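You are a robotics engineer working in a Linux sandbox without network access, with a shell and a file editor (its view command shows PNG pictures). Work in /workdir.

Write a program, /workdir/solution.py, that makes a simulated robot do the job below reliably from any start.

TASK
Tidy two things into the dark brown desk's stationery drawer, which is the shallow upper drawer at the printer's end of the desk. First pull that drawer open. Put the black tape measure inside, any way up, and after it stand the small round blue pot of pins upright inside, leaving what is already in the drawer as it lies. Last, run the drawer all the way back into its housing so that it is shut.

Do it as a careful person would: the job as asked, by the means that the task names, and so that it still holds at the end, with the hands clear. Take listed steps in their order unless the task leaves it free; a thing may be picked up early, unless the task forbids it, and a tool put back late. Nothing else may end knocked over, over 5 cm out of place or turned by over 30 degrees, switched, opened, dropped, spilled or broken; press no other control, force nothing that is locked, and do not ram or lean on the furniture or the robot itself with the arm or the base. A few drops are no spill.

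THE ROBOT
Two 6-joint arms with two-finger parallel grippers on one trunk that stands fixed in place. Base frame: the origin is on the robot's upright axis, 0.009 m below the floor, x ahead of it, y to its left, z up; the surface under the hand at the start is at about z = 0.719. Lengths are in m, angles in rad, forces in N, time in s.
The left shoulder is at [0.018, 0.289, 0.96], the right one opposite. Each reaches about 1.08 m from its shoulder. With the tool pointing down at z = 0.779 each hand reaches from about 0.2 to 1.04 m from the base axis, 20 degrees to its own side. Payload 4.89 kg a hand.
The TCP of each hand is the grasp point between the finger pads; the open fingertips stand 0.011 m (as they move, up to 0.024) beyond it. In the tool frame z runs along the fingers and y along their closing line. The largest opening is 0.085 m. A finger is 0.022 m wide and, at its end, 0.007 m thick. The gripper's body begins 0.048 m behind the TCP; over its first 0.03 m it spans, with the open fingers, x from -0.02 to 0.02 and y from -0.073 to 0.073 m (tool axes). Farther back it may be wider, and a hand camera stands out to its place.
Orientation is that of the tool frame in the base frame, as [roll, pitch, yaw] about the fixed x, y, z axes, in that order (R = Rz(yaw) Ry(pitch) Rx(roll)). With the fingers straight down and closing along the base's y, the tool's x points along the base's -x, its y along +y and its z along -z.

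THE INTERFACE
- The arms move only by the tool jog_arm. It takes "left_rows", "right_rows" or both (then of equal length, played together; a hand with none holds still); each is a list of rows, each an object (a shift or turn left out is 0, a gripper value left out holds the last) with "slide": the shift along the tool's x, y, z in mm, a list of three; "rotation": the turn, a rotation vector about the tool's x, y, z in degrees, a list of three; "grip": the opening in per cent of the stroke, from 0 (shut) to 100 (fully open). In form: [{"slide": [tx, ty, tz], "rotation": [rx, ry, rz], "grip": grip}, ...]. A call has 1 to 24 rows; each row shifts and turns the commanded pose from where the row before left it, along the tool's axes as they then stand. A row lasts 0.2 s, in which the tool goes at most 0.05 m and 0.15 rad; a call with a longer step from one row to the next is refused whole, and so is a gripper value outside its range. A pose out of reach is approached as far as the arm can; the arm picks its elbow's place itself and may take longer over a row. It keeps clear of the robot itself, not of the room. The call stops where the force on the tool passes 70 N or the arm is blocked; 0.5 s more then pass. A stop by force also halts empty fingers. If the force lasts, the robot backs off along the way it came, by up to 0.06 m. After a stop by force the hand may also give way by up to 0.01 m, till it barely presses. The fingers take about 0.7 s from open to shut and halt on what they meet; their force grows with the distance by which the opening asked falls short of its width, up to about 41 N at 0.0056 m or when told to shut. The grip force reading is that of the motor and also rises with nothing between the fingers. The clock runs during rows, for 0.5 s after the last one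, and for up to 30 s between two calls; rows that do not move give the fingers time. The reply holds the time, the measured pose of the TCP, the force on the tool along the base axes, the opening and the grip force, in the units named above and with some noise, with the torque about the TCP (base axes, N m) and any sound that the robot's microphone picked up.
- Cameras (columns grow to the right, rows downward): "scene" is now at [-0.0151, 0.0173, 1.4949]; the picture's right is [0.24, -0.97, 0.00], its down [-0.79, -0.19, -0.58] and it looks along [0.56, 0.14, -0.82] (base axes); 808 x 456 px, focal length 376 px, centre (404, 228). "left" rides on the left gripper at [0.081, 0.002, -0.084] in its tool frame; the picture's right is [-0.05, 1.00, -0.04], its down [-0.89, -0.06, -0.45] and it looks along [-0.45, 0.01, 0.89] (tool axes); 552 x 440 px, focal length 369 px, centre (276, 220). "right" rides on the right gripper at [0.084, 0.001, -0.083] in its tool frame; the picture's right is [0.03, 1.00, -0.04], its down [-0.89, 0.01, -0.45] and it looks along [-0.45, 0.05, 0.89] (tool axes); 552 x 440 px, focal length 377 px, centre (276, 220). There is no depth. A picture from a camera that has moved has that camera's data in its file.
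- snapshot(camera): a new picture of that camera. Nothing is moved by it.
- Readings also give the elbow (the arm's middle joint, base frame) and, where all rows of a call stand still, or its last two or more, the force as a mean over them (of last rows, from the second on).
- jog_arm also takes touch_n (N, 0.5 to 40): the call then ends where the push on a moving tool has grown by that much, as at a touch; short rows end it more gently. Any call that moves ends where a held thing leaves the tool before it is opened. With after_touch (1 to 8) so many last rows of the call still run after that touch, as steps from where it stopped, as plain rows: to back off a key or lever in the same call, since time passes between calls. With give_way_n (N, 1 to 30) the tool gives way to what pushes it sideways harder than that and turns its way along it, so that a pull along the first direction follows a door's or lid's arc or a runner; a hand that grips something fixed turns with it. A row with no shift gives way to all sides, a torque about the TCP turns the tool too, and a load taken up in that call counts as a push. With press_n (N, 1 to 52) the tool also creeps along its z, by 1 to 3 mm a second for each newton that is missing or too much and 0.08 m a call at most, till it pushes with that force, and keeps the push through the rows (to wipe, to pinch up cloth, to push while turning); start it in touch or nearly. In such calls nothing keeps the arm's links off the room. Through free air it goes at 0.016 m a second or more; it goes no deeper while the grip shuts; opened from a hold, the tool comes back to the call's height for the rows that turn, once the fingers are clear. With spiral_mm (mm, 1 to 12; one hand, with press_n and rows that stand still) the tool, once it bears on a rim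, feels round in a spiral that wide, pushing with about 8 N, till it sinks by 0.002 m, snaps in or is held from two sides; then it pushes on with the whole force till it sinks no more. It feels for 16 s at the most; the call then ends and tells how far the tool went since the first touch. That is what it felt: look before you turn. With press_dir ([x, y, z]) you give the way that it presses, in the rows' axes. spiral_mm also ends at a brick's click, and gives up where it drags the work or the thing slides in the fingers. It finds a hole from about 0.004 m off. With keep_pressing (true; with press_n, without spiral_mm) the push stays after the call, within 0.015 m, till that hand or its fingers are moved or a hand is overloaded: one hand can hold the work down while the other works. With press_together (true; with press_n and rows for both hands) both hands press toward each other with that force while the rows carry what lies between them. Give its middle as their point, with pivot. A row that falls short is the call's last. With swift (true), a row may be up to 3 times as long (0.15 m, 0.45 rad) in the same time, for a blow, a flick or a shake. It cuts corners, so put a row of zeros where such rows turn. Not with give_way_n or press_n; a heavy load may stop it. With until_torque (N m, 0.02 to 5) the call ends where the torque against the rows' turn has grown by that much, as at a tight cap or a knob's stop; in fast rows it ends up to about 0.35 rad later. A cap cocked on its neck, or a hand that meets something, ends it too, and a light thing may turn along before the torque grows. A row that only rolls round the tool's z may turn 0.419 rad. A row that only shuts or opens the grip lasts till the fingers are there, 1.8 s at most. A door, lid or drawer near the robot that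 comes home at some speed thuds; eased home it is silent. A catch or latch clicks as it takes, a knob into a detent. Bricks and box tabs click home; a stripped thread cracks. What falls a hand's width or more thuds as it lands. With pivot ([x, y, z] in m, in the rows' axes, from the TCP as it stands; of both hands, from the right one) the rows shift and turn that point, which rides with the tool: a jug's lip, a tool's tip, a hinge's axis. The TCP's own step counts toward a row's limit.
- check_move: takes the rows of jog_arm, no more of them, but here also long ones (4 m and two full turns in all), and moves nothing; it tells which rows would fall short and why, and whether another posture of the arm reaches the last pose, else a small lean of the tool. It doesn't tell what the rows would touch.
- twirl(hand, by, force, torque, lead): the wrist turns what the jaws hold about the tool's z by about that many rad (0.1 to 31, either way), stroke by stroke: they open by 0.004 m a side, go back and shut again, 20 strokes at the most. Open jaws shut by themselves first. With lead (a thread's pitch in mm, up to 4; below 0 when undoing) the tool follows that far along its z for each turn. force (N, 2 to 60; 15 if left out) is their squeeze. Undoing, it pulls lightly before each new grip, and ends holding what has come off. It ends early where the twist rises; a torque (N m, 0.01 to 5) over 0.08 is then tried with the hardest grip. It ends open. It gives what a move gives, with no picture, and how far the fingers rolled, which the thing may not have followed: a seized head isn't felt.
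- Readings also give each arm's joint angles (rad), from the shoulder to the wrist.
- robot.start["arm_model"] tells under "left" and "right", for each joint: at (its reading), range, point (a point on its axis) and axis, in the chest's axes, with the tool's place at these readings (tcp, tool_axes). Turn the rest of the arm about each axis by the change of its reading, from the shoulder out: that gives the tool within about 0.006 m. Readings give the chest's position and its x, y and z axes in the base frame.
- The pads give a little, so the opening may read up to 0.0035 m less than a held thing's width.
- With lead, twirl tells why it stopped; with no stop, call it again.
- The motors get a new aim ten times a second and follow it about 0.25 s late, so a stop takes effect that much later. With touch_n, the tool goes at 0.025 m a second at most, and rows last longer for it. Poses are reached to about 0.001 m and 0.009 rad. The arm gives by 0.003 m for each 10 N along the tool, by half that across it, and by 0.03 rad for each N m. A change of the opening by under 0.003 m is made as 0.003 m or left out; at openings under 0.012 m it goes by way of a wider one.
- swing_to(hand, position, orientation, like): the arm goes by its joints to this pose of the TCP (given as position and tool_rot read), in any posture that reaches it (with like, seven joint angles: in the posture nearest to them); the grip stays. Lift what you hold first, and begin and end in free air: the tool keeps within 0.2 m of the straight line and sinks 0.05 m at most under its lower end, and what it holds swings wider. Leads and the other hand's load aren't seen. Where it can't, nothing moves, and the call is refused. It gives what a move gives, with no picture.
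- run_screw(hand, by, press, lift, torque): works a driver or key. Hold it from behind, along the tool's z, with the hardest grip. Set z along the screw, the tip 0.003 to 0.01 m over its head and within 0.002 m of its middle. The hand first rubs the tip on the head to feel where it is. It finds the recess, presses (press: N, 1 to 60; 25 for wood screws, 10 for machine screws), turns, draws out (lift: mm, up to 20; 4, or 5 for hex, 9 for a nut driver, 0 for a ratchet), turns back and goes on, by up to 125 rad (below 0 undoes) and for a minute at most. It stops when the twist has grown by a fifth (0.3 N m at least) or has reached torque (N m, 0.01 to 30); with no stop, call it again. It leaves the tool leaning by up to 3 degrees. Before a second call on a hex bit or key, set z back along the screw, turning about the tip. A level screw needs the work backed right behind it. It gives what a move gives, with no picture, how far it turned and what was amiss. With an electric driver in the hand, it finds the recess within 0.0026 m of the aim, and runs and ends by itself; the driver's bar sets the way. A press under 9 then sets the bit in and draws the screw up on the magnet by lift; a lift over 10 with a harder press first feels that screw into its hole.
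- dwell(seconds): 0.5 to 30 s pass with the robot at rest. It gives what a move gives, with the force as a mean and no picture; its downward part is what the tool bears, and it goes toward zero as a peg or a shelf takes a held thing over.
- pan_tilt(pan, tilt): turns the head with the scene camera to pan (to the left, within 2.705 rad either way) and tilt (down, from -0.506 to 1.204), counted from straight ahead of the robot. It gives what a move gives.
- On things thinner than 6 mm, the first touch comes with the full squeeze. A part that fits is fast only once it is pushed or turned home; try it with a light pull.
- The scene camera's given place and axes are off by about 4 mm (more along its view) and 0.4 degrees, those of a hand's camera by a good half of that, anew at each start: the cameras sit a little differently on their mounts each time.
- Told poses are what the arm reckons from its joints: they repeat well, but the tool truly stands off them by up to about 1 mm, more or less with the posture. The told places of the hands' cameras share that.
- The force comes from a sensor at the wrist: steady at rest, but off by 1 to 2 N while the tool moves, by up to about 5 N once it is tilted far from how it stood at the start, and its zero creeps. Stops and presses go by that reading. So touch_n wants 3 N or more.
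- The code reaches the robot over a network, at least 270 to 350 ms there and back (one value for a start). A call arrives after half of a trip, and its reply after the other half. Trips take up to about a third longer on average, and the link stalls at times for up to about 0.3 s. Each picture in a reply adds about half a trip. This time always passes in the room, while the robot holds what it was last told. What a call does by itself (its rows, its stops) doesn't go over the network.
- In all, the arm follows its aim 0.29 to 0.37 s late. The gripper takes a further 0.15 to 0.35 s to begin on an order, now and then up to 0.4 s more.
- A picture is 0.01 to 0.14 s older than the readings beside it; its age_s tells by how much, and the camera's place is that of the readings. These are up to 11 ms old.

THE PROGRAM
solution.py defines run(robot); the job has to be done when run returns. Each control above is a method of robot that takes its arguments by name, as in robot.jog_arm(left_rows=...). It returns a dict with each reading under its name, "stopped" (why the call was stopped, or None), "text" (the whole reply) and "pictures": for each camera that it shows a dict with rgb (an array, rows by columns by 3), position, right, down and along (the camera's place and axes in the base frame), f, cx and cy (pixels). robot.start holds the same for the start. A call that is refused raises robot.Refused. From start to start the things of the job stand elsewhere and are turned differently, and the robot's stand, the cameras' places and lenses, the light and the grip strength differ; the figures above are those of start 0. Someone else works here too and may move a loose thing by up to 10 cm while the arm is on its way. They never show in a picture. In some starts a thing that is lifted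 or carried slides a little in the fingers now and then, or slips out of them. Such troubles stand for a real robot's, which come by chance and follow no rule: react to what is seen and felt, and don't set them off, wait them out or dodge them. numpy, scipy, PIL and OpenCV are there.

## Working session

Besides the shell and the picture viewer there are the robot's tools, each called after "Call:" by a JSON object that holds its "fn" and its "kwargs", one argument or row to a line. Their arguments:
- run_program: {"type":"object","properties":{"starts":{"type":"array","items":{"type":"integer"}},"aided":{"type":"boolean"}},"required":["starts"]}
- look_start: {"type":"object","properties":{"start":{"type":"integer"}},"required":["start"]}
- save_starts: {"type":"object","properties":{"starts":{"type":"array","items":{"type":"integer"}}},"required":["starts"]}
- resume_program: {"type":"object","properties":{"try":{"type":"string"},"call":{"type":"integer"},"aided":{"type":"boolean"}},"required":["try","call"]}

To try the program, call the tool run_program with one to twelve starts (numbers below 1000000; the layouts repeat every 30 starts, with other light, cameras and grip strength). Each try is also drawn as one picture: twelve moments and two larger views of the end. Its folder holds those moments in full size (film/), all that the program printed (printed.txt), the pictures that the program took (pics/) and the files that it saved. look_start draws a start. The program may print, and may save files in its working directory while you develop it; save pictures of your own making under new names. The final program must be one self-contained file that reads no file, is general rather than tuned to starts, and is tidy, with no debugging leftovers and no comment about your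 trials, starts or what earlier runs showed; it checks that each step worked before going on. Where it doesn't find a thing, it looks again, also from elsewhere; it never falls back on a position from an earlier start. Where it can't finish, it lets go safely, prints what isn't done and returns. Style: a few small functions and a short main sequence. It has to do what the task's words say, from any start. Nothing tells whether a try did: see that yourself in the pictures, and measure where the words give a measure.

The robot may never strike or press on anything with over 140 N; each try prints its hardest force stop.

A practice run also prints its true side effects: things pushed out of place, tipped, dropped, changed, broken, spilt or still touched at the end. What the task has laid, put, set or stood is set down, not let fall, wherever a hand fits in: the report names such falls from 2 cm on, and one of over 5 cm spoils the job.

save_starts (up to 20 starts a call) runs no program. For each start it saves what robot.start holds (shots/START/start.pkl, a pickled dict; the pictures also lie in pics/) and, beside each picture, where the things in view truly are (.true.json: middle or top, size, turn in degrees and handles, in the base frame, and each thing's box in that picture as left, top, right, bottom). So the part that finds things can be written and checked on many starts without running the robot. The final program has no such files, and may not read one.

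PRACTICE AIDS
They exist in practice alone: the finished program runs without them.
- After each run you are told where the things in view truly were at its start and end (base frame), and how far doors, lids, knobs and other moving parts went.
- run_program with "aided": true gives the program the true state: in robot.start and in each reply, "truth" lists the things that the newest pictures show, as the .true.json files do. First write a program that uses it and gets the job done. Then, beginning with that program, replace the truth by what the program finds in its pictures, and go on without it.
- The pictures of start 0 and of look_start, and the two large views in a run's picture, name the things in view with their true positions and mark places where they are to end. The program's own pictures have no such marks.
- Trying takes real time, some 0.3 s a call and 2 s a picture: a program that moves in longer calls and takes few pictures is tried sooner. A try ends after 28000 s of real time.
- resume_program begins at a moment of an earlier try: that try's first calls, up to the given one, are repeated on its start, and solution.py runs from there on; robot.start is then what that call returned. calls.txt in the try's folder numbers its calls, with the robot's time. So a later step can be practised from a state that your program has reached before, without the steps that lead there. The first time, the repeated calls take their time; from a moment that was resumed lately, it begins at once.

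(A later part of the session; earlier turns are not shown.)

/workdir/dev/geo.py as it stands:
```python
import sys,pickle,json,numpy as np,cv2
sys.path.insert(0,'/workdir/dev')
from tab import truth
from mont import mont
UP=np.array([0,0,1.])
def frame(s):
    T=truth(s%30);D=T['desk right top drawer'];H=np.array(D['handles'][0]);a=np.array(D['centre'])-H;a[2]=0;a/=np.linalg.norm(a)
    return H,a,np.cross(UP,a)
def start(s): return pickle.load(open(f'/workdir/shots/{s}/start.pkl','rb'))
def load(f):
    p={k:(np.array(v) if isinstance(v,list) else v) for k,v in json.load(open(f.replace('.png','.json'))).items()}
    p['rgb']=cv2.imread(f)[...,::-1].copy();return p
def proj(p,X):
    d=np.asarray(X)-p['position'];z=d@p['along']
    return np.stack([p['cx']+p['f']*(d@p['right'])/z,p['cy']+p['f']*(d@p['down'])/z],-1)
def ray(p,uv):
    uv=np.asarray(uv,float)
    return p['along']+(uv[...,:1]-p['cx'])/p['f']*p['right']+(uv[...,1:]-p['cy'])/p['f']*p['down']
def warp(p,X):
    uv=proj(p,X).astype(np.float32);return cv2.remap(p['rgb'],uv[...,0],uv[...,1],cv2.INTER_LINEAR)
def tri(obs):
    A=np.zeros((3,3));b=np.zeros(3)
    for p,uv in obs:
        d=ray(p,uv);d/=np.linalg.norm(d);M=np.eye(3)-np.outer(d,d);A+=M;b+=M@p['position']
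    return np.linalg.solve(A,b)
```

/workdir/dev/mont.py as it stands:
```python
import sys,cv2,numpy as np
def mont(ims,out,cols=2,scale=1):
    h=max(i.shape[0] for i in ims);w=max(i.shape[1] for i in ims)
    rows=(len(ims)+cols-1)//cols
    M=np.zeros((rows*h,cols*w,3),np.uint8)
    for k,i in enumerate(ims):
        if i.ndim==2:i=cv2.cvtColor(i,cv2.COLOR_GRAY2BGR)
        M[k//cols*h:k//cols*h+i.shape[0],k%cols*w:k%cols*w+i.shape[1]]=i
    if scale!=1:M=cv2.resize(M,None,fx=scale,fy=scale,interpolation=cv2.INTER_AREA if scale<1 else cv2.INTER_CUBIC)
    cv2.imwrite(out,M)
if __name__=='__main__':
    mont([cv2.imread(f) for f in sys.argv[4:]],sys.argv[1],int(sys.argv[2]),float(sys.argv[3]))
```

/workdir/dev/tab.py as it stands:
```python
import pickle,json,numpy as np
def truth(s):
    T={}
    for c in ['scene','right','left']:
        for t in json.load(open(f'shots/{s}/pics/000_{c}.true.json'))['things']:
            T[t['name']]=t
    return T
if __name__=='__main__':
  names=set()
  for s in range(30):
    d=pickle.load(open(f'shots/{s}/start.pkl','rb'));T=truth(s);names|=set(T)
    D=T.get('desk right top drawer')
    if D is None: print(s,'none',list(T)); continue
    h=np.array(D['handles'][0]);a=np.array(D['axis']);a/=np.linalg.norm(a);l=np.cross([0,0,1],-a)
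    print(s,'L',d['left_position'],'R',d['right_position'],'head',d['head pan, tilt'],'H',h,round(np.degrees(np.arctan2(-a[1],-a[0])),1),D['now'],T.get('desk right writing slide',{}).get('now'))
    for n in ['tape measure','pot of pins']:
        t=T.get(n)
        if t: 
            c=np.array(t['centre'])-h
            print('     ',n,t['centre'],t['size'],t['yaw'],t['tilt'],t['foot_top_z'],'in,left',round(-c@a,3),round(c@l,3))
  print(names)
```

Call:
{"fn": "run_program", "kwargs": {
  "starts": [33,37,40,46,51,53,54,39],
  "aided": true
}}

```text
start 33: the program ran to its end; ended at 33 s after 20 calls; force stops 0; side effects: none; picture: runs/009_start33/film.png
truly, at the start (base frame, m): desk right top drawer middle [0.9, 0.252, 0.561], slid to 0.0 (shut 0.0, open 0.38); tape measure middle [1.036, 0.695, 0.748], turned -144.0 degrees; pot of pins middle [1.025, 0.401, 0.737], turned -44.0 degrees; office chair seat middle [0.272, 0.845, 0.748], turned to -0.0 degrees (shut 0.0, open 360.0)
truly, at the end (base frame, m): desk right top drawer middle [0.9, 0.252, 0.561], slid to 0.0 (shut 0.0, open 0.38); tape measure middle [1.036, 0.695, 0.748], turned -144.0 degrees; desk right writing slide middle [0.93, 0.248, 0.665], slid to 0.0 (shut 0.0, open 0.3)
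truly, parts that move: desk right top drawer slides from 0 (shut) to 380 (open) mm: 0 at the start, 0 to 0 on the way, 0 at the end; office chair seat turns from 0 (shut) to 360 (open) degrees: -0 at the start, -0 to -0 on the way, -0 at the end; desk right writing slide slides from 0 (shut) to 300 (open) mm: 0 at the start, 0 to 0 on the way, 0 at the end; stapler arm turns from 0 (shut) to 9 (open) degrees: -0 at the start, -0 to -0 on the way, -0 at the end

start 37: the program ran to its end; ended at 73 s after 31 calls; force stops 0; side effects: none; picture: runs/009_start37/film.png
truly, at the start (base frame, m): desk right top drawer middle [0.817, -0.242, 0.561], slid to 0.0 (shut 0.0, open 0.38); tape measure middle [0.731, -0.139, 0.747], turned 59.0 degrees; pot of pins middle [0.882, -0.21, 0.736], turned 54.0 degrees
truly, at the end (base frame, m): desk right top drawer middle [0.817, -0.242, 0.561], slid to 0.0 (shut 0.0, open 0.38); tape measure middle [0.731, -0.139, 0.747], turned 59.0 degrees; desk right writing slide middle [0.84, -0.261, 0.665], slid to 0.0 (shut 0.0, open 0.3); wire spool middle [0.941, -0.094, 0.739], turned -41.0 degrees
truly, parts that move: desk right top drawer slides from 0 (shut) to 380 (open) mm: 0 at the start, 0 to 0 on the way, 0 at the end; desk right writing slide slides from 0 (shut) to 300 (open) mm: 0 at the start, 0 to 0 on the way, 0 at the end; stapler arm turns from 0 (shut) to 9 (open) degrees: -0 at the start, -0 to -0 on the way, -0 at the end; desk lamp power switch turns from 0 (shut) to 18 (open) degrees: -0 at the start, -0 to -0 on the way, -0 at the end

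start 40: the program ran to its end; ended at 75 s after 33 calls; force stops 0; side effects: none; picture: runs/009_start40/film.png
truly, at the start (base frame, m): desk right top drawer middle [0.805, -0.366, 0.558], slid to 0.0 (shut 0.0, open 0.38); tape measure middle [0.644, -0.321, 0.745], turned -25.0 degrees; pot of pins middle [0.764, -0.34, 0.734], turned -177.0 degrees; copy holder middle [0.928, -0.657, 1.015], turned -140.0 degrees; desk right writing slide middle [0.824, -0.388, 0.662], slid to 0.0 (shut 0.0, open 0.3)
truly, at the end (base frame, m): desk right top drawer middle [0.805, -0.366, 0.558], slid to 0.0 (shut 0.0, open 0.38); tape measure middle [0.644, -0.321, 0.745], turned -25.0 degrees; pot of pins middle [0.764, -0.34, 0.734], turned -177.0 degrees; desk right writing slide middle [0.824, -0.388, 0.662], slid to 0.0 (shut 0.0, open 0.3); wire spool middle [1.024, -0.174, 0.736], turned -50.0 degrees
truly, parts that move: desk right top drawer slides from 0 (shut) to 380 (open) mm: 0 at the start, 0 to 0 on the way, 0 at the end; desk right writing slide slides from 0 (shut) to 300 (open) mm: 0 at the start, 0 to 0 on the way, 0 at the end; stapler arm turns from 0 (shut) to 9 (open) degrees: -0 at the start, -0 to -0 on the way, -0 at the end

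start 46: the program ran to its end; ended at 69 s after 25 calls; force stops 0; side effects: none; picture: runs/009_start46/film.png
truly, at the start (base frame, m): desk right top drawer middle [0.835, -0.281, 0.556], slid to 0.0 (shut 0.0, open 0.38); tape measure middle [0.959, 0.027, 0.742], turned 97.0 degrees; pot of pins middle [0.666, -0.212, 0.731], turned 132.0 degrees; desk right writing slide middle [0.855, -0.303, 0.66], slid to 0.0 (shut 0.0, open 0.3)
truly, at the end (base frame, m): desk right top drawer middle [0.835, -0.281, 0.556], slid to 0.0 (shut 0.0, open 0.38); tape measure middle [0.959, 0.027, 0.742], turned 97.0 degrees; desk right writing slide middle [0.855, -0.303, 0.66], slid to 0.0 (shut 0.0, open 0.3); wire spool middle [1.058, 0.009, 0.734], turned -48.0 degrees
truly, parts that move: desk right top drawer slides from 0 (shut) to 380 (open) mm: 0 at the start, 0 to 0 on the way, 0 at the end; desk right writing slide slides from 0 (shut) to 300 (open) mm: 0 at the start, 0 to 0 on the way, 0 at the end; stapler arm turns from 0 (shut) to 9 (open) degrees: -0 at the start, -0 to -0 on the way, -0 at the end

start 51: the program ran to its end; ended at 101 s after 40 calls; force stops 0; side effects: none; picture: runs/009_start51/film.png
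truly, at the start (base frame, m): desk right top drawer middle [0.835, -0.235, 0.559], slid to 0.0 (shut 0.0, open 0.38); tape measure middle [0.718, -0.185, 0.745], turned 147.0 degrees; pot of pins middle [0.694, -0.322, 0.734], turned -175.0 degrees; copy holder middle [1.014, -0.496, 1.016], turned -128.0 degrees
truly, at the end (base frame, m): desk right top drawer middle [0.835, -0.235, 0.559], slid to 0.0 (shut 0.0, open 0.38); desk right writing slide middle [0.858, -0.253, 0.663], slid to 0.0 (shut 0.0, open 0.3)
truly, parts that move: desk right top drawer slides from 0 (shut) to 380 (open) mm: 0 at the start, 0 to 0 on the way, 0 at the end; desk right writing slide slides from 0 (shut) to 300 (open) mm: 0 at the start, 0 to 0 on the way, 0 at the end; stapler arm turns from 0 (shut) to 9 (open) degrees: -0 at the start, -0 to -0 on the way, -0 at the end

start 53: the program ran to its end; ended at 51 s after 21 calls; force stops 0; side effects: none; picture: runs/009_start53/film.png
truly, at the start (base frame, m): desk right top drawer middle [0.619, -0.371, 0.553], slid to 0.0 (shut 0.0, open 0.38); tape measure middle [1.032, -0.412, 0.74], turned -29.0 degrees; pot of pins middle [0.816, -0.395, 0.729], turned 125.0 degrees; copy holder middle [0.55, -0.68, 1.011], turned -175.0 degrees; desk right writing slide middle [0.622, -0.401, 0.658], slid to 0.0 (shut 0.0, open 0.3); stapler arm middle [0.605, -0.689, 0.748], turned to -0.0 degrees (shut 0.0, open 9.0); stapler middle [0.606, -0.689, 0.723], turned 155.0 degrees; file folder middle [0.704, -0.822, 0.984], turned -175.0 degrees; file folder middle [0.727, -0.82, 0.984], turned -175.0 degrees; pen cup middle [0.945, -0.65, 0.907], turned -72.0 degrees; file folder middle [0.75, -0.818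, 0.99], turned -175.0 degrees; file folder middle [0.773, -0.816, 0.989], turned -175.0 degrees
truly, at the end (base frame, m): desk right top drawer middle [0.619, -0.371, 0.553], slid to 0.0 (shut 0.0, open 0.38); tape measure middle [1.032, -0.412, 0.74], turned -29.0 degrees; pot of pins middle [0.816, -0.395, 0.729], turned 125.0 degrees; desk right writing slide middle [0.622, -0.401, 0.658], slid to 0.0 (shut 0.0, open 0.3)
truly, parts that move: desk right top drawer slides from 0 (shut) to 380 (open) mm: 0 at the start, 0 to 0 on the way, 0 at the end; desk right writing slide slides from 0 (shut) to 300 (open) mm: 0 at the start, 0 to 0 on the way, 0 at the end; stapler arm turns from 0 (shut) to 9 (open) degrees: -0 at the start, -0 to -0 on the way, -0 at the end

start 54: the program ran to its end; ended at 71 s after 30 calls; force stops 0; side effects: none; picture: runs/009_start54/film.png
truly, at the start (base frame, m): desk right top drawer middle [0.784, -0.27, 0.556], slid to 0.0 (shut 0.0, open 0.38); tape measure middle [0.791, -0.278, 0.743], turned 126.0 degrees; pot of pins middle [1.029, -0.26, 0.732], turned -166.0 degrees; copy holder middle [0.941, -0.544, 1.014], turned -133.0 degrees; desk right writing slide middle [0.805, -0.29, 0.66], slid to 0.0 (shut 0.0, open 0.3)
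truly, at the end (base frame, m): desk right top drawer middle [0.784, -0.27, 0.556], slid to 0.0 (shut 0.0, open 0.38); tape measure middle [0.791, -0.278, 0.743], turned 126.0 degrees; pot of pins middle [1.029, -0.26, 0.732], turned -166.0 degrees; desk right writing slide middle [0.805, -0.29, 0.66], slid to 0.0 (shut 0.0, open 0.3)
truly, parts that move: desk right top drawer slides from 0 (shut) to 380 (open) mm: 0 at the start, 0 to 0 on the way, 0 at the end; desk right writing slide slides from 0 (shut) to 300 (open) mm: 0 at the start, 0 to 0 on the way, 0 at the end; stapler arm turns from 0 (shut) to 9 (open) degrees: -0 at the start, -0 to -0 on the way, -0 at the end

start 39: the program ran to its end; ended at 37 s after 18 calls; force stops 0; side effects: none; picture: runs/009_start39/film.png
truly, at the start (base frame, m): desk right top drawer middle [0.781, -0.415, 0.554], slid to 0.0 (shut 0.0, open 0.38); tape measure middle [0.897, -0.398, 0.74], turned -70.0 degrees; pot of pins middle [0.982, -0.362, 0.729], turned -2.0 degrees; copy holder middle [0.897, -0.709, 1.011], turned -141.0 degrees; desk right writing slide middle [0.8, -0.438, 0.658], slid to 0.0 (shut 0.0, open 0.3)
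truly, at the end (base frame, m): desk right top drawer middle [0.781, -0.415, 0.554], slid to 0.0 (shut 0.0, open 0.38); tape measure middle [0.897, -0.398, 0.74], turned -70.0 degrees; pot of pins middle [0.982, -0.362, 0.729], turned -2.0 degrees; desk right writing slide middle [0.8, -0.438, 0.658], slid to 0.0 (shut 0.0, open 0.3)
truly, parts that move: desk right top drawer slides from 0 (shut) to 380 (open) mm: 0 at the start, 0 to 0 on the way, 0 at the end; desk right writing slide slides from 0 (shut) to 300 (open) mm: 0 at the start, 0 to 0 on the way, 0 at the end; stapler arm turns from 0 (shut) to 9 (open) degrees: -0 at the start, -0 to -0 on the way, -0 at the end; desk lamp power switch turns from 0 (shut) to 18 (open) degrees: -0 at the start, -0 to -0 on the way, -0 at the end
```

Call:
{"fn": "save_starts", "kwargs": {
  "starts": [30,31,33,34,36,38,41,42,43,44,45,48,49,50,52,55,56,57,59,35]
}}

```text
shots/30: start.pkl, pics/000_scene.true.json, pics/000_right.true.json, pics/000_left.true.json
shots/31: start.pkl, pics/000_scene.true.json, pics/000_right.true.json, pics/000_left.true.json
shots/33: start.pkl, pics/000_scene.true.json, pics/000_right.true.json, pics/000_left.true.json
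shots/34: start.pkl, pics/000_scene.true.json, pics/000_right.true.json, pics/000_left.true.json
shots/36: start.pkl, pics/000_scene.true.json, pics/000_right.true.json, pics/000_left.true.json
shots/38: start.pkl, pics/000_scene.true.json, pics/000_right.true.json, pics/000_left.true.json
shots/41: start.pkl, pics/000_scene.true.json, pics/000_right.true.json, pics/000_left.true.json
shots/42: start.pkl, pics/000_scene.true.json, pics/000_right.true.json, pics/000_left.true.json
shots/43: start.pkl, pics/000_scene.true.json, pics/000_right.true.json, pics/000_left.true.json
shots/44: start.pkl, pics/000_scene.true.json, pics/000_right.true.json, pics/000_left.true.json
shots/45: start.pkl, pics/000_scene.true.json, pics/000_right.true.json, pics/000_left.true.json
shots/48: start.pkl, pics/000_scene.true.json, pics/000_right.true.json, pics/000_left.true.json
shots/49: start.pkl, pics/000_scene.true.json, pics/000_right.true.json, pics/000_left.true.json
shots/50: start.pkl, pics/000_scene.true.json, pics/000_right.true.json, pics/000_left.true.json
shots/52: start.pkl, pics/000_scene.true.json, pics/000_right.true.json, pics/000_left.true.json
shots/55: start.pkl, pics/000_scene.true.json, pics/000_right.true.json, pics/000_left.true.json
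shots/56: start.pkl, pics/000_scene.true.json, pics/000_right.true.json, pics/000_left.true.json
shots/57: start.pkl, pics/000_scene.true.json, pics/000_right.true.json, pics/000_left.true.json
shots/59: start.pkl, pics/000_scene.true.json, pics/000_right.true.json, pics/000_left.true.json
shots/35: start.pkl, pics/000_scene.true.json, pics/000_right.true.json, pics/000_left.true.json
```

Call:
{"fn": "save_starts", "kwargs": {
  "starts": [60,61,62,63,64,65,66,67,68,69,70,71,72,73,74,75,76,77,78,79]
}}

```text
shots/60: start.pkl, pics/000_scene.true.json, pics/000_right.true.json, pics/000_left.true.json
shots/61: start.pkl, pics/000_scene.true.json, pics/000_right.true.json, pics/000_left.true.json
shots/62: start.pkl, pics/000_scene.true.json, pics/000_right.true.json, pics/000_left.true.json
shots/63: start.pkl, pics/000_scene.true.json, pics/000_right.true.json, pics/000_left.true.json
shots/64: start.pkl, pics/000_scene.true.json, pics/000_right.true.json, pics/000_left.true.json
shots/65: start.pkl, pics/000_scene.true.json, pics/000_right.true.json, pics/000_left.true.json
shots/66: start.pkl, pics/000_scene.true.json, pics/000_right.true.json, pics/000_left.true.json
shots/67: start.pkl, pics/000_scene.true.json, pics/000_right.true.json, pics/000_left.true.json
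shots/68: start.pkl, pics/000_scene.true.json, pics/000_right.true.json, pics/000_left.true.json
shots/69: start.pkl, pics/000_scene.true.json, pics/000_right.true.json, pics/000_left.true.json
shots/70: start.pkl, pics/000_scene.true.json, pics/000_right.true.json, pics/000_left.true.json
shots/71: start.pkl, pics/000_scene.true.json, pics/000_right.true.json, pics/000_left.true.json
shots/72: start.pkl, pics/000_scene.true.json, pics/000_right.true.json, pics/000_left.true.json
shots/73: start.pkl, pics/000_scene.true.json, pics/000_right.true.json, pics/000_left.true.json
shots/74: start.pkl, pics/000_scene.true.json, pics/000_right.true.json, pics/000_left.true.json
shots/75: start.pkl, pics/000_scene.true.json, pics/000_right.true.json, pics/000_left.true.json
shots/76: start.pkl, pics/000_scene.true.json, pics/000_right.true.json, pics/000_left.true.json
shots/77: start.pkl, pics/000_scene.true.json, pics/000_right.true.json, pics/000_left.true.json
shots/78: start.pkl, pics/000_scene.true.json, pics/000_right.true.json, pics/000_left.true.json
shots/79: start.pkl, pics/000_scene.true.json, pics/000_right.true.json, pics/000_left.true.json
```

Call:
{"fn": "save_starts", "kwargs": {
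  "starts": [80,81,82,83,84,85,86,87,88,89,93,95,107,113,123,125,137,143,153,167]
}}

```text
shots/80: start.pkl, pics/000_scene.true.json, pics/000_right.true.json, pics/000_left.true.json
shots/81: start.pkl, pics/000_scene.true.json, pics/000_right.true.json, pics/000_left.true.json
shots/82: start.pkl, pics/000_scene.true.json, pics/000_right.true.json, pics/000_left.true.json
shots/83: start.pkl, pics/000_scene.true.json, pics/000_right.true.json, pics/000_left.true.json
shots/84: start.pkl, pics/000_scene.true.json, pics/000_right.true.json, pics/000_left.true.json
shots/85: start.pkl, pics/000_scene.true.json, pics/000_right.true.json, pics/000_left.true.json
shots/86: start.pkl, pics/000_scene.true.json, pics/000_right.true.json, pics/000_left.true.json
shots/87: start.pkl, pics/000_scene.true.json, pics/000_right.true.json, pics/000_left.true.json
shots/88: start.pkl, pics/000_scene.true.json, pics/000_right.true.json, pics/000_left.true.json
shots/89: start.pkl, pics/000_scene.true.json, pics/000_right.true.json, pics/000_left.true.json
shots/93: start.pkl, pics/000_scene.true.json, pics/000_right.true.json, pics/000_left.true.json
shots/95: start.pkl, pics/000_scene.true.json, pics/000_right.true.json, pics/000_left.true.json
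shots/107: start.pkl, pics/000_scene.true.json, pics/000_right.true.json, pics/000_left.true.json
shots/113: start.pkl, pics/000_scene.true.json, pics/000_right.true.json, pics/000_left.true.json
shots/123: start.pkl, pics/000_scene.true.json, pics/000_right.true.json, pics/000_left.true.json
shots/125: start.pkl, pics/000_scene.true.json, pics/000_right.true.json, pics/000_left.true.json
shots/137: start.pkl, pics/000_scene.true.json, pics/000_right.true.json, pics/000_left.true.json
shots/143: start.pkl, pics/000_scene.true.json, pics/000_right.true.json, pics/000_left.true.json
shots/153: start.pkl, pics/000_scene.true.json, pics/000_right.true.json, pics/000_left.true.json
shots/167: start.pkl, pics/000_scene.true.json, pics/000_right.true.json, pics/000_left.true.json
```

```bash
cd /workdir; sed -i 's/T=truth(s%30)/T=truth(s)/' dev/geo.py; cat > dev/stands.py <<'E'
import sys,os; sys.path.insert(0,'dev')
from geo import *
np.set_printoptions(precision=2,suppress=True)
for s in sorted(map(int,os.listdir('shots')),key=lambda s:(s%30,s)):
    if s<30 or s<int(sys.argv[1]): continue
    try: H,a,l=frame(s)
    except KeyError: print(s,'no drawer in view'); continue
    H0,a0,_=frame(s%30)
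    if np.linalg.norm((H-H0)[:2])>.005 or a@a0<.999:
        d=start(s);M=np.array([a,l,UP]);T=truth(s)
        print(s,s%30,'H',H,round(np.degrees(np.arctan2(a[1],a[0]))),'L',np.array(d['left_position']),M@(d['left_position']-H),'R',np.array(d['right_position']),M@(d['right_position']-H),[T[n]['centre'][:2] for n in('tape measure','pot of pins') if n in T])
E
python3 dev/stands.py 0
```

```text
33 3 H [0.67 0.28 0.6 ] -6 L [0.45 0.64 1.  ] [-0.26  0.34  0.4 ] R [ 0.56 -0.    0.99] [-0.08 -0.29  0.39] [[1.036, 0.695], [1.025, 0.401]]
93 3 H [0.67 0.28 0.6 ] -6 L [0.33 0.46 1.04] [-0.36  0.14  0.44] R [ 0.58 -0.48  0.95] [-0.01 -0.76  0.34] [[1.036, 0.695], [1.025, 0.401]]
123 3 H [ 0.45 -0.44  0.61] -96 L [ 0.56 -0.05  0.95] [-0.4   0.06  0.35] R [ 0.14 -0.78  1.04] [ 0.38 -0.28  0.44] [[0.872, -0.804]]
35 5 H [ 0.65 -0.14  0.6 ] -52 L [0.64 0.13 1.03] [-0.22  0.17  0.43] R [ 0.57 -0.27  0.97] [ 0.05 -0.14  0.37] [[1.049, -0.127], [0.783, -0.245]]
65 5 H [ 0.65 -0.14  0.61] -52 L [0.57 0.17 0.97] [-0.29  0.13  0.37] R [ 0.64 -0.46  0.95] [ 0.23 -0.21  0.35] [[1.049, -0.127], [0.783, -0.245]]
95 5 H [ 0.64 -0.21  0.6 ] -52 L [0.55 0.08 1.  ] [-0.29  0.11  0.4 ] R [ 0.55 -0.36  1.02] [ 0.05 -0.16  0.42] [[1.041, -0.197], [0.775, -0.315]]
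125 5 H [ 0.64 -0.21  0.6 ] -52 L [0.55 0.11 0.98] [-0.31  0.13  0.38] R [ 0.62 -0.38  0.95] [ 0.11 -0.12  0.35] [[1.041, -0.197], [0.775, -0.315]]
137 17 H [ 0.67 -0.11  0.6 ] -83 L [0.64 0.08 0.97] [-0.2  -0.01  0.37] R [ 0.49 -0.34  1.04] [ 0.2  -0.21  0.44] [[0.856, -0.435], [0.993, -0.405]]
78 18 H [ 0.67 -0.14  0.61] -47 L [0.53 0.18 1.05] [-0.33  0.12  0.44] R [ 0.65 -0.41  1.01] [ 0.19 -0.19  0.4 ] [[0.98, -0.08], [0.898, -0.311]]
83 23 H [ 0.6  -0.14  0.6 ] -85 L [0.64 0.07 0.96] [-0.21  0.06  0.36] R [ 0.53 -0.34  0.98] [ 0.19 -0.09  0.38] [[1.032, -0.412], [0.816, -0.395]]
85 25 H [ 0.63 -0.02  0.61] -40 L [0.7  0.25 1.02] [-0.12  0.25  0.42] R [ 0.72 -0.34  1.  ] [ 0.27 -0.19  0.39] [[0.985, -0.132], [0.74, -0.076]]
88 28 H [ 0.72 -0.09  0.61] -85 L [0.55 0.12 1.  ] [-0.22 -0.16  0.39] R [ 0.53 -0.34  1.04] [ 0.23 -0.22  0.43] [[1.067, -0.329], [0.752, -0.173]]
```

```bash
cd /workdir; cat > dev/data.py <<'E'
import sys,glob,json,os; sys.path.insert(0,'/workdir/dev')
import numpy as np, cv2, geo
from mont import mont
def desk_frame(D):
    H=np.array(D['handles'][0]); a=np.array(D['centre'])-H; a[2]=0; a/=np.linalg.norm(a); H=H+a*D['now']
    axes=np.array([a,np.cross([0,0,1],a),[0,0,1]]).T
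    return H-axes@np.array([-.006,.231,-.11]),axes
def shots(pattern):
    for d in sorted(glob.glob('/workdir/runs/'+pattern)):
        if not os.path.exists(d+'/shots.json'): continue
        S=json.load(open(d+'/shots.json'))
        files=[f for f in sorted(glob.glob(d+'/pics/*.png')) if not os.path.basename(f).startswith('000')]
        pos=[json.load(open(f[:-4]+'.json'))['position'] for f in files]; k=0
        for s in S:
            while k<len(files) and np.linalg.norm(np.subtract(pos[k],s['position']))>.0003: k+=1
            if k>=len(files): break
            s['file']=files[k]; s['run']=os.path.basename(d); k+=1
            yield s
E
python3 - <<'E'
import sys; sys.path.insert(0,'dev')
from data import *
ims=[]
def show(rgb):
    f=cv2.GaussianBlur(rgb.astype(np.float32),(0,0),1)+6
    u=np.log(f[...,0]/f[...,2])
    return [cv2.resize(rgb[...,::-1],(552,440)),cv2.resize(cv2.applyColorMap(np.clip((u+.2)/1.4*255,0,255).astype(np.uint8),cv2.COLORMAP_TURBO),(552,440))]
S=list(shots('00[89]*'))
for s in S:
    if s['tag']=='tape measure': ims+=show(geo.load(s['file'])['rgb'])
for s in (1,5,17,33,123,13): ims+=show(geo.start(s)['pictures']['scene']['rgb'])
mont(ims,'pics/a.png',6,.5)
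E
```

```text
(no output)
```

View /workdir/pics/a.png

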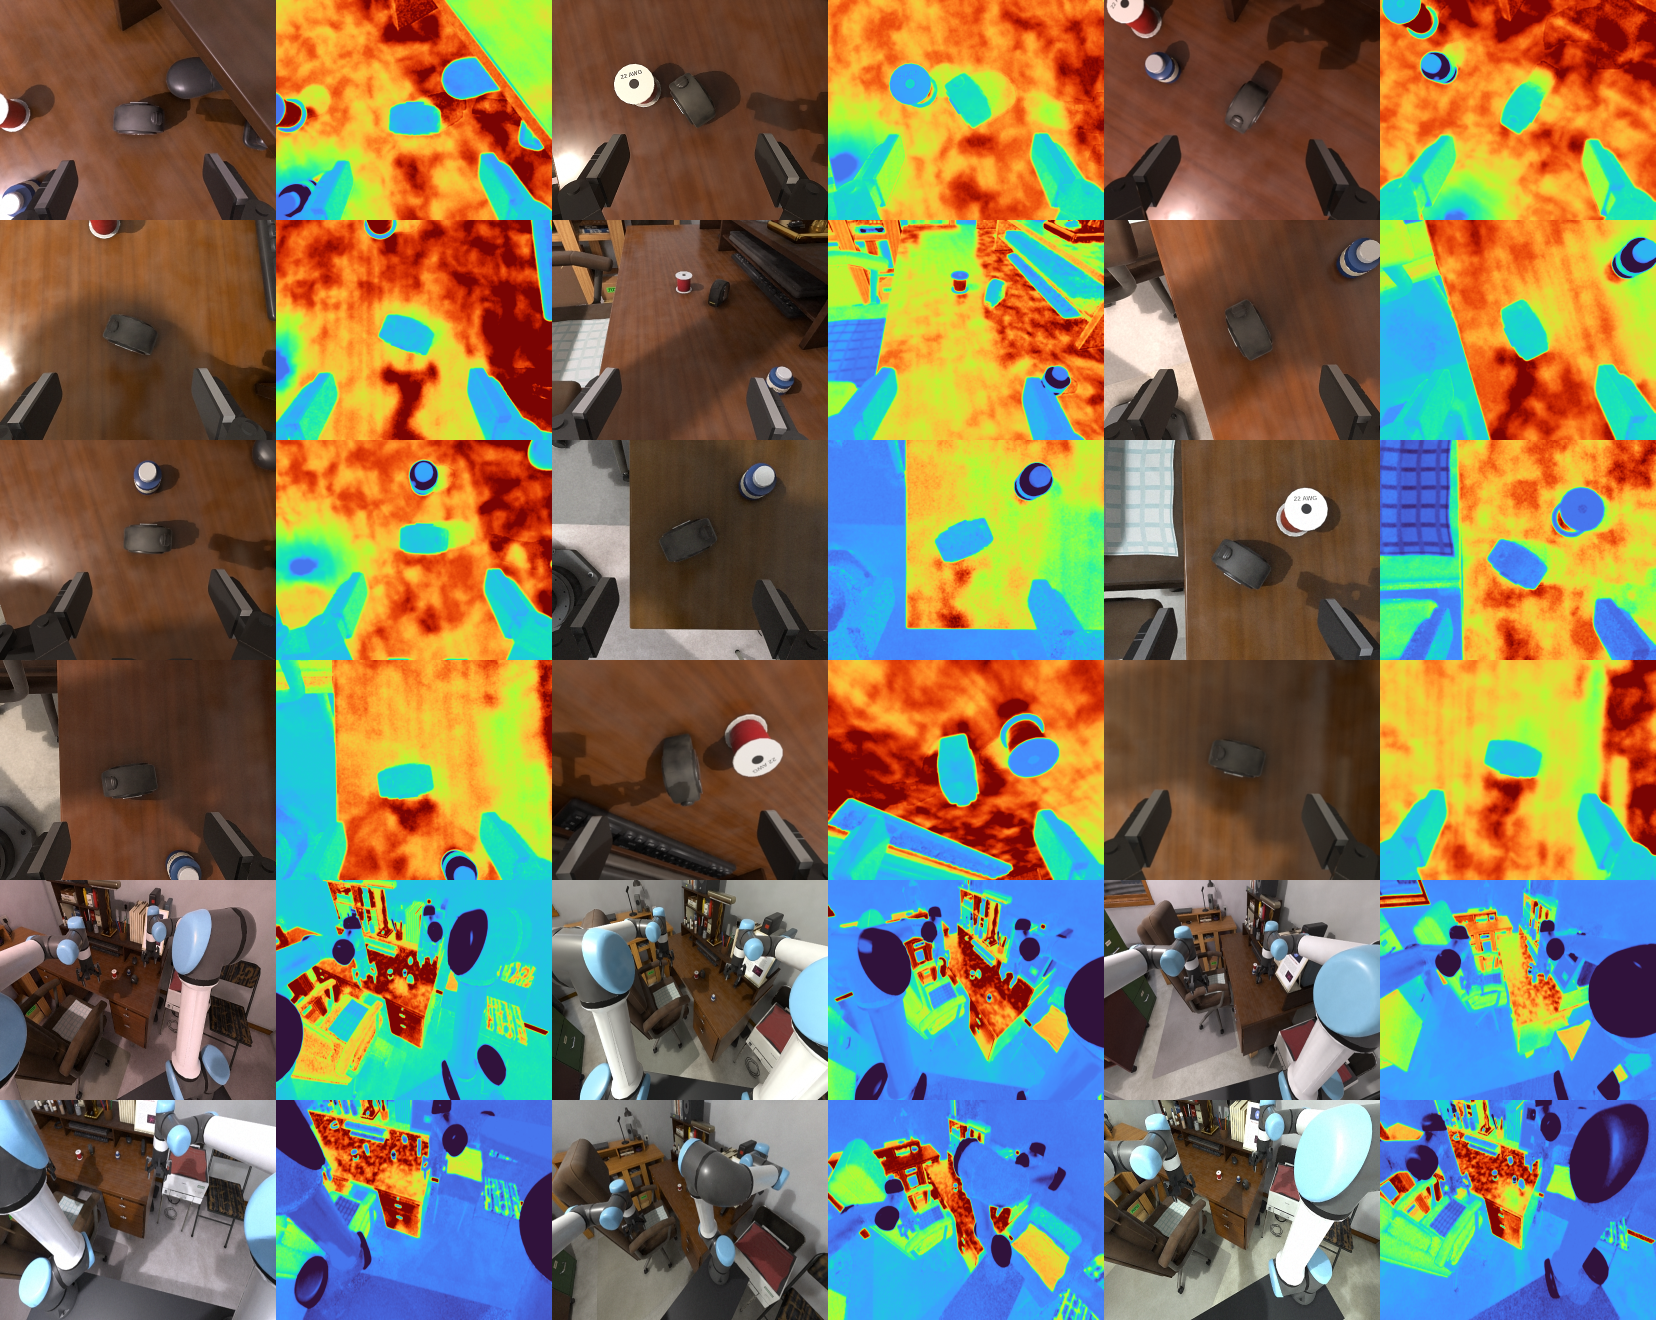

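```bash
cd /workdir; python3 - <<'E'
import sys; sys.path.insert(0,'dev')
from data import *
from scipy.spatial.transform import Rotation as Rot
S=list(shots('00[89]*')); ims=[]
for name in ('tape measure','pot of pins'):
    g=np.stack(np.meshgrid(np.arange(-.045,.0451,.001),np.arange(-.03,.0301,.001),np.arange(-.004,.076,.001),indexing='ij'),-1)
    votes=[];crops=[]
    for s in S:
        if not s['tag'].endswith(name) or '33' in s['run']: continue
        p=geo.load(s['file']);t=s['truth'][name]
        f=cv2.GaussianBlur(p['rgb'].astype(np.float32),(0,0),.7)+6;u=np.log(f[...,0]/f[...,2]);u-=np.median(u[330:380,70:90])
        c=np.r_[t['centre'][:2],t['foot_top_z'][0]]
        X=g.reshape(-1,3)@Rot.from_euler('z',t['yaw'],degrees=True).as_matrix().T+c
        uv=np.round(geo.proj(p,X)-.5).astype(int)
        votes.append((u[uv[:,1].clip(0,439),uv[:,0].clip(0,551)]<.3).reshape(g.shape[:3]))
        if '51' in s['run'] and 'round' in s['tag']:
            m=np.round(geo.proj(p,t['centre'])).astype(int);crops.append(cv2.resize((255*(p['rgb'][m[1]-70:m[1]+70,m[0]-70:m[0]+70,::-1]/255)**.7).astype(np.uint8),(270,270),interpolation=cv2.INTER_CUBIC))
    V=np.mean(votes,0);print(name,len(votes));o=V>.85
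    for ax in (1,0,2):
        ims.append(cv2.resize((np.clip((V.max(ax)-.5)*2,0,1)*255).astype(np.uint8).T[::-1],None,fx=3,fy=3,interpolation=cv2.INTER_NEAREST))
    for k in range(4,80,5):
        if o[:,:,k].any():
            P=g[:,:,k][o[:,:,k]]*1000;print(round(P[0,2]),'x',round(P[:,0].min()),round(P[:,0].max()),'y',round(P[:,1].min()),round(P[:,1].max()),end=' | ')
    ims+=crops
mont(ims,'pics/a.png',5,1)
E
```

```text
tape measure 35
0 x -31 30 y -14 13 | 5 x -35 34 y -17 17 | 10 x -37 37 y -21 20 | 15 x -38 36 y -24 21 | 20 x -38 36 y -23 21 | 25 x -37 36 y -24 20 | 30 x -37 35 y -23 20 | 35 x -36 35 y -23 21 | 40 x -35 34 y -23 20 | 45 x -35 33 y -22 20 | 50 x -34 32 y -21 20 | 55 x -30 31 y -22 19 | 60 x -24 30 y -21 20 | 65 x -19 27 y -18 18 | 70 x -13 21 y -12 16 | 75 x -4 10 y -4 14 | pot of pins 15
0 x -20 20 y -20 23 | 5 x -21 20 y -20 23 | 10 x -21 20 y -20 22 | 15 x -21 20 y -20 22 | 20 x -20 19 y -20 21 | 25 x -20 19 y -20 21 | 30 x -19 19 y -19 20 | 35 x -19 19 y -19 20 | 40 x -19 18 y -18 18 | 45 x -18 17 y -18 18 | 50 x -17 17 y -17 18 | 55 x -17 17 y -16 17 | 60 x -17 16 y -16 16 | 65 x -16 16 y -16 16 | 70 x -16 16 y -14 15 | 75 x -14 14 y -13 15 | 
```

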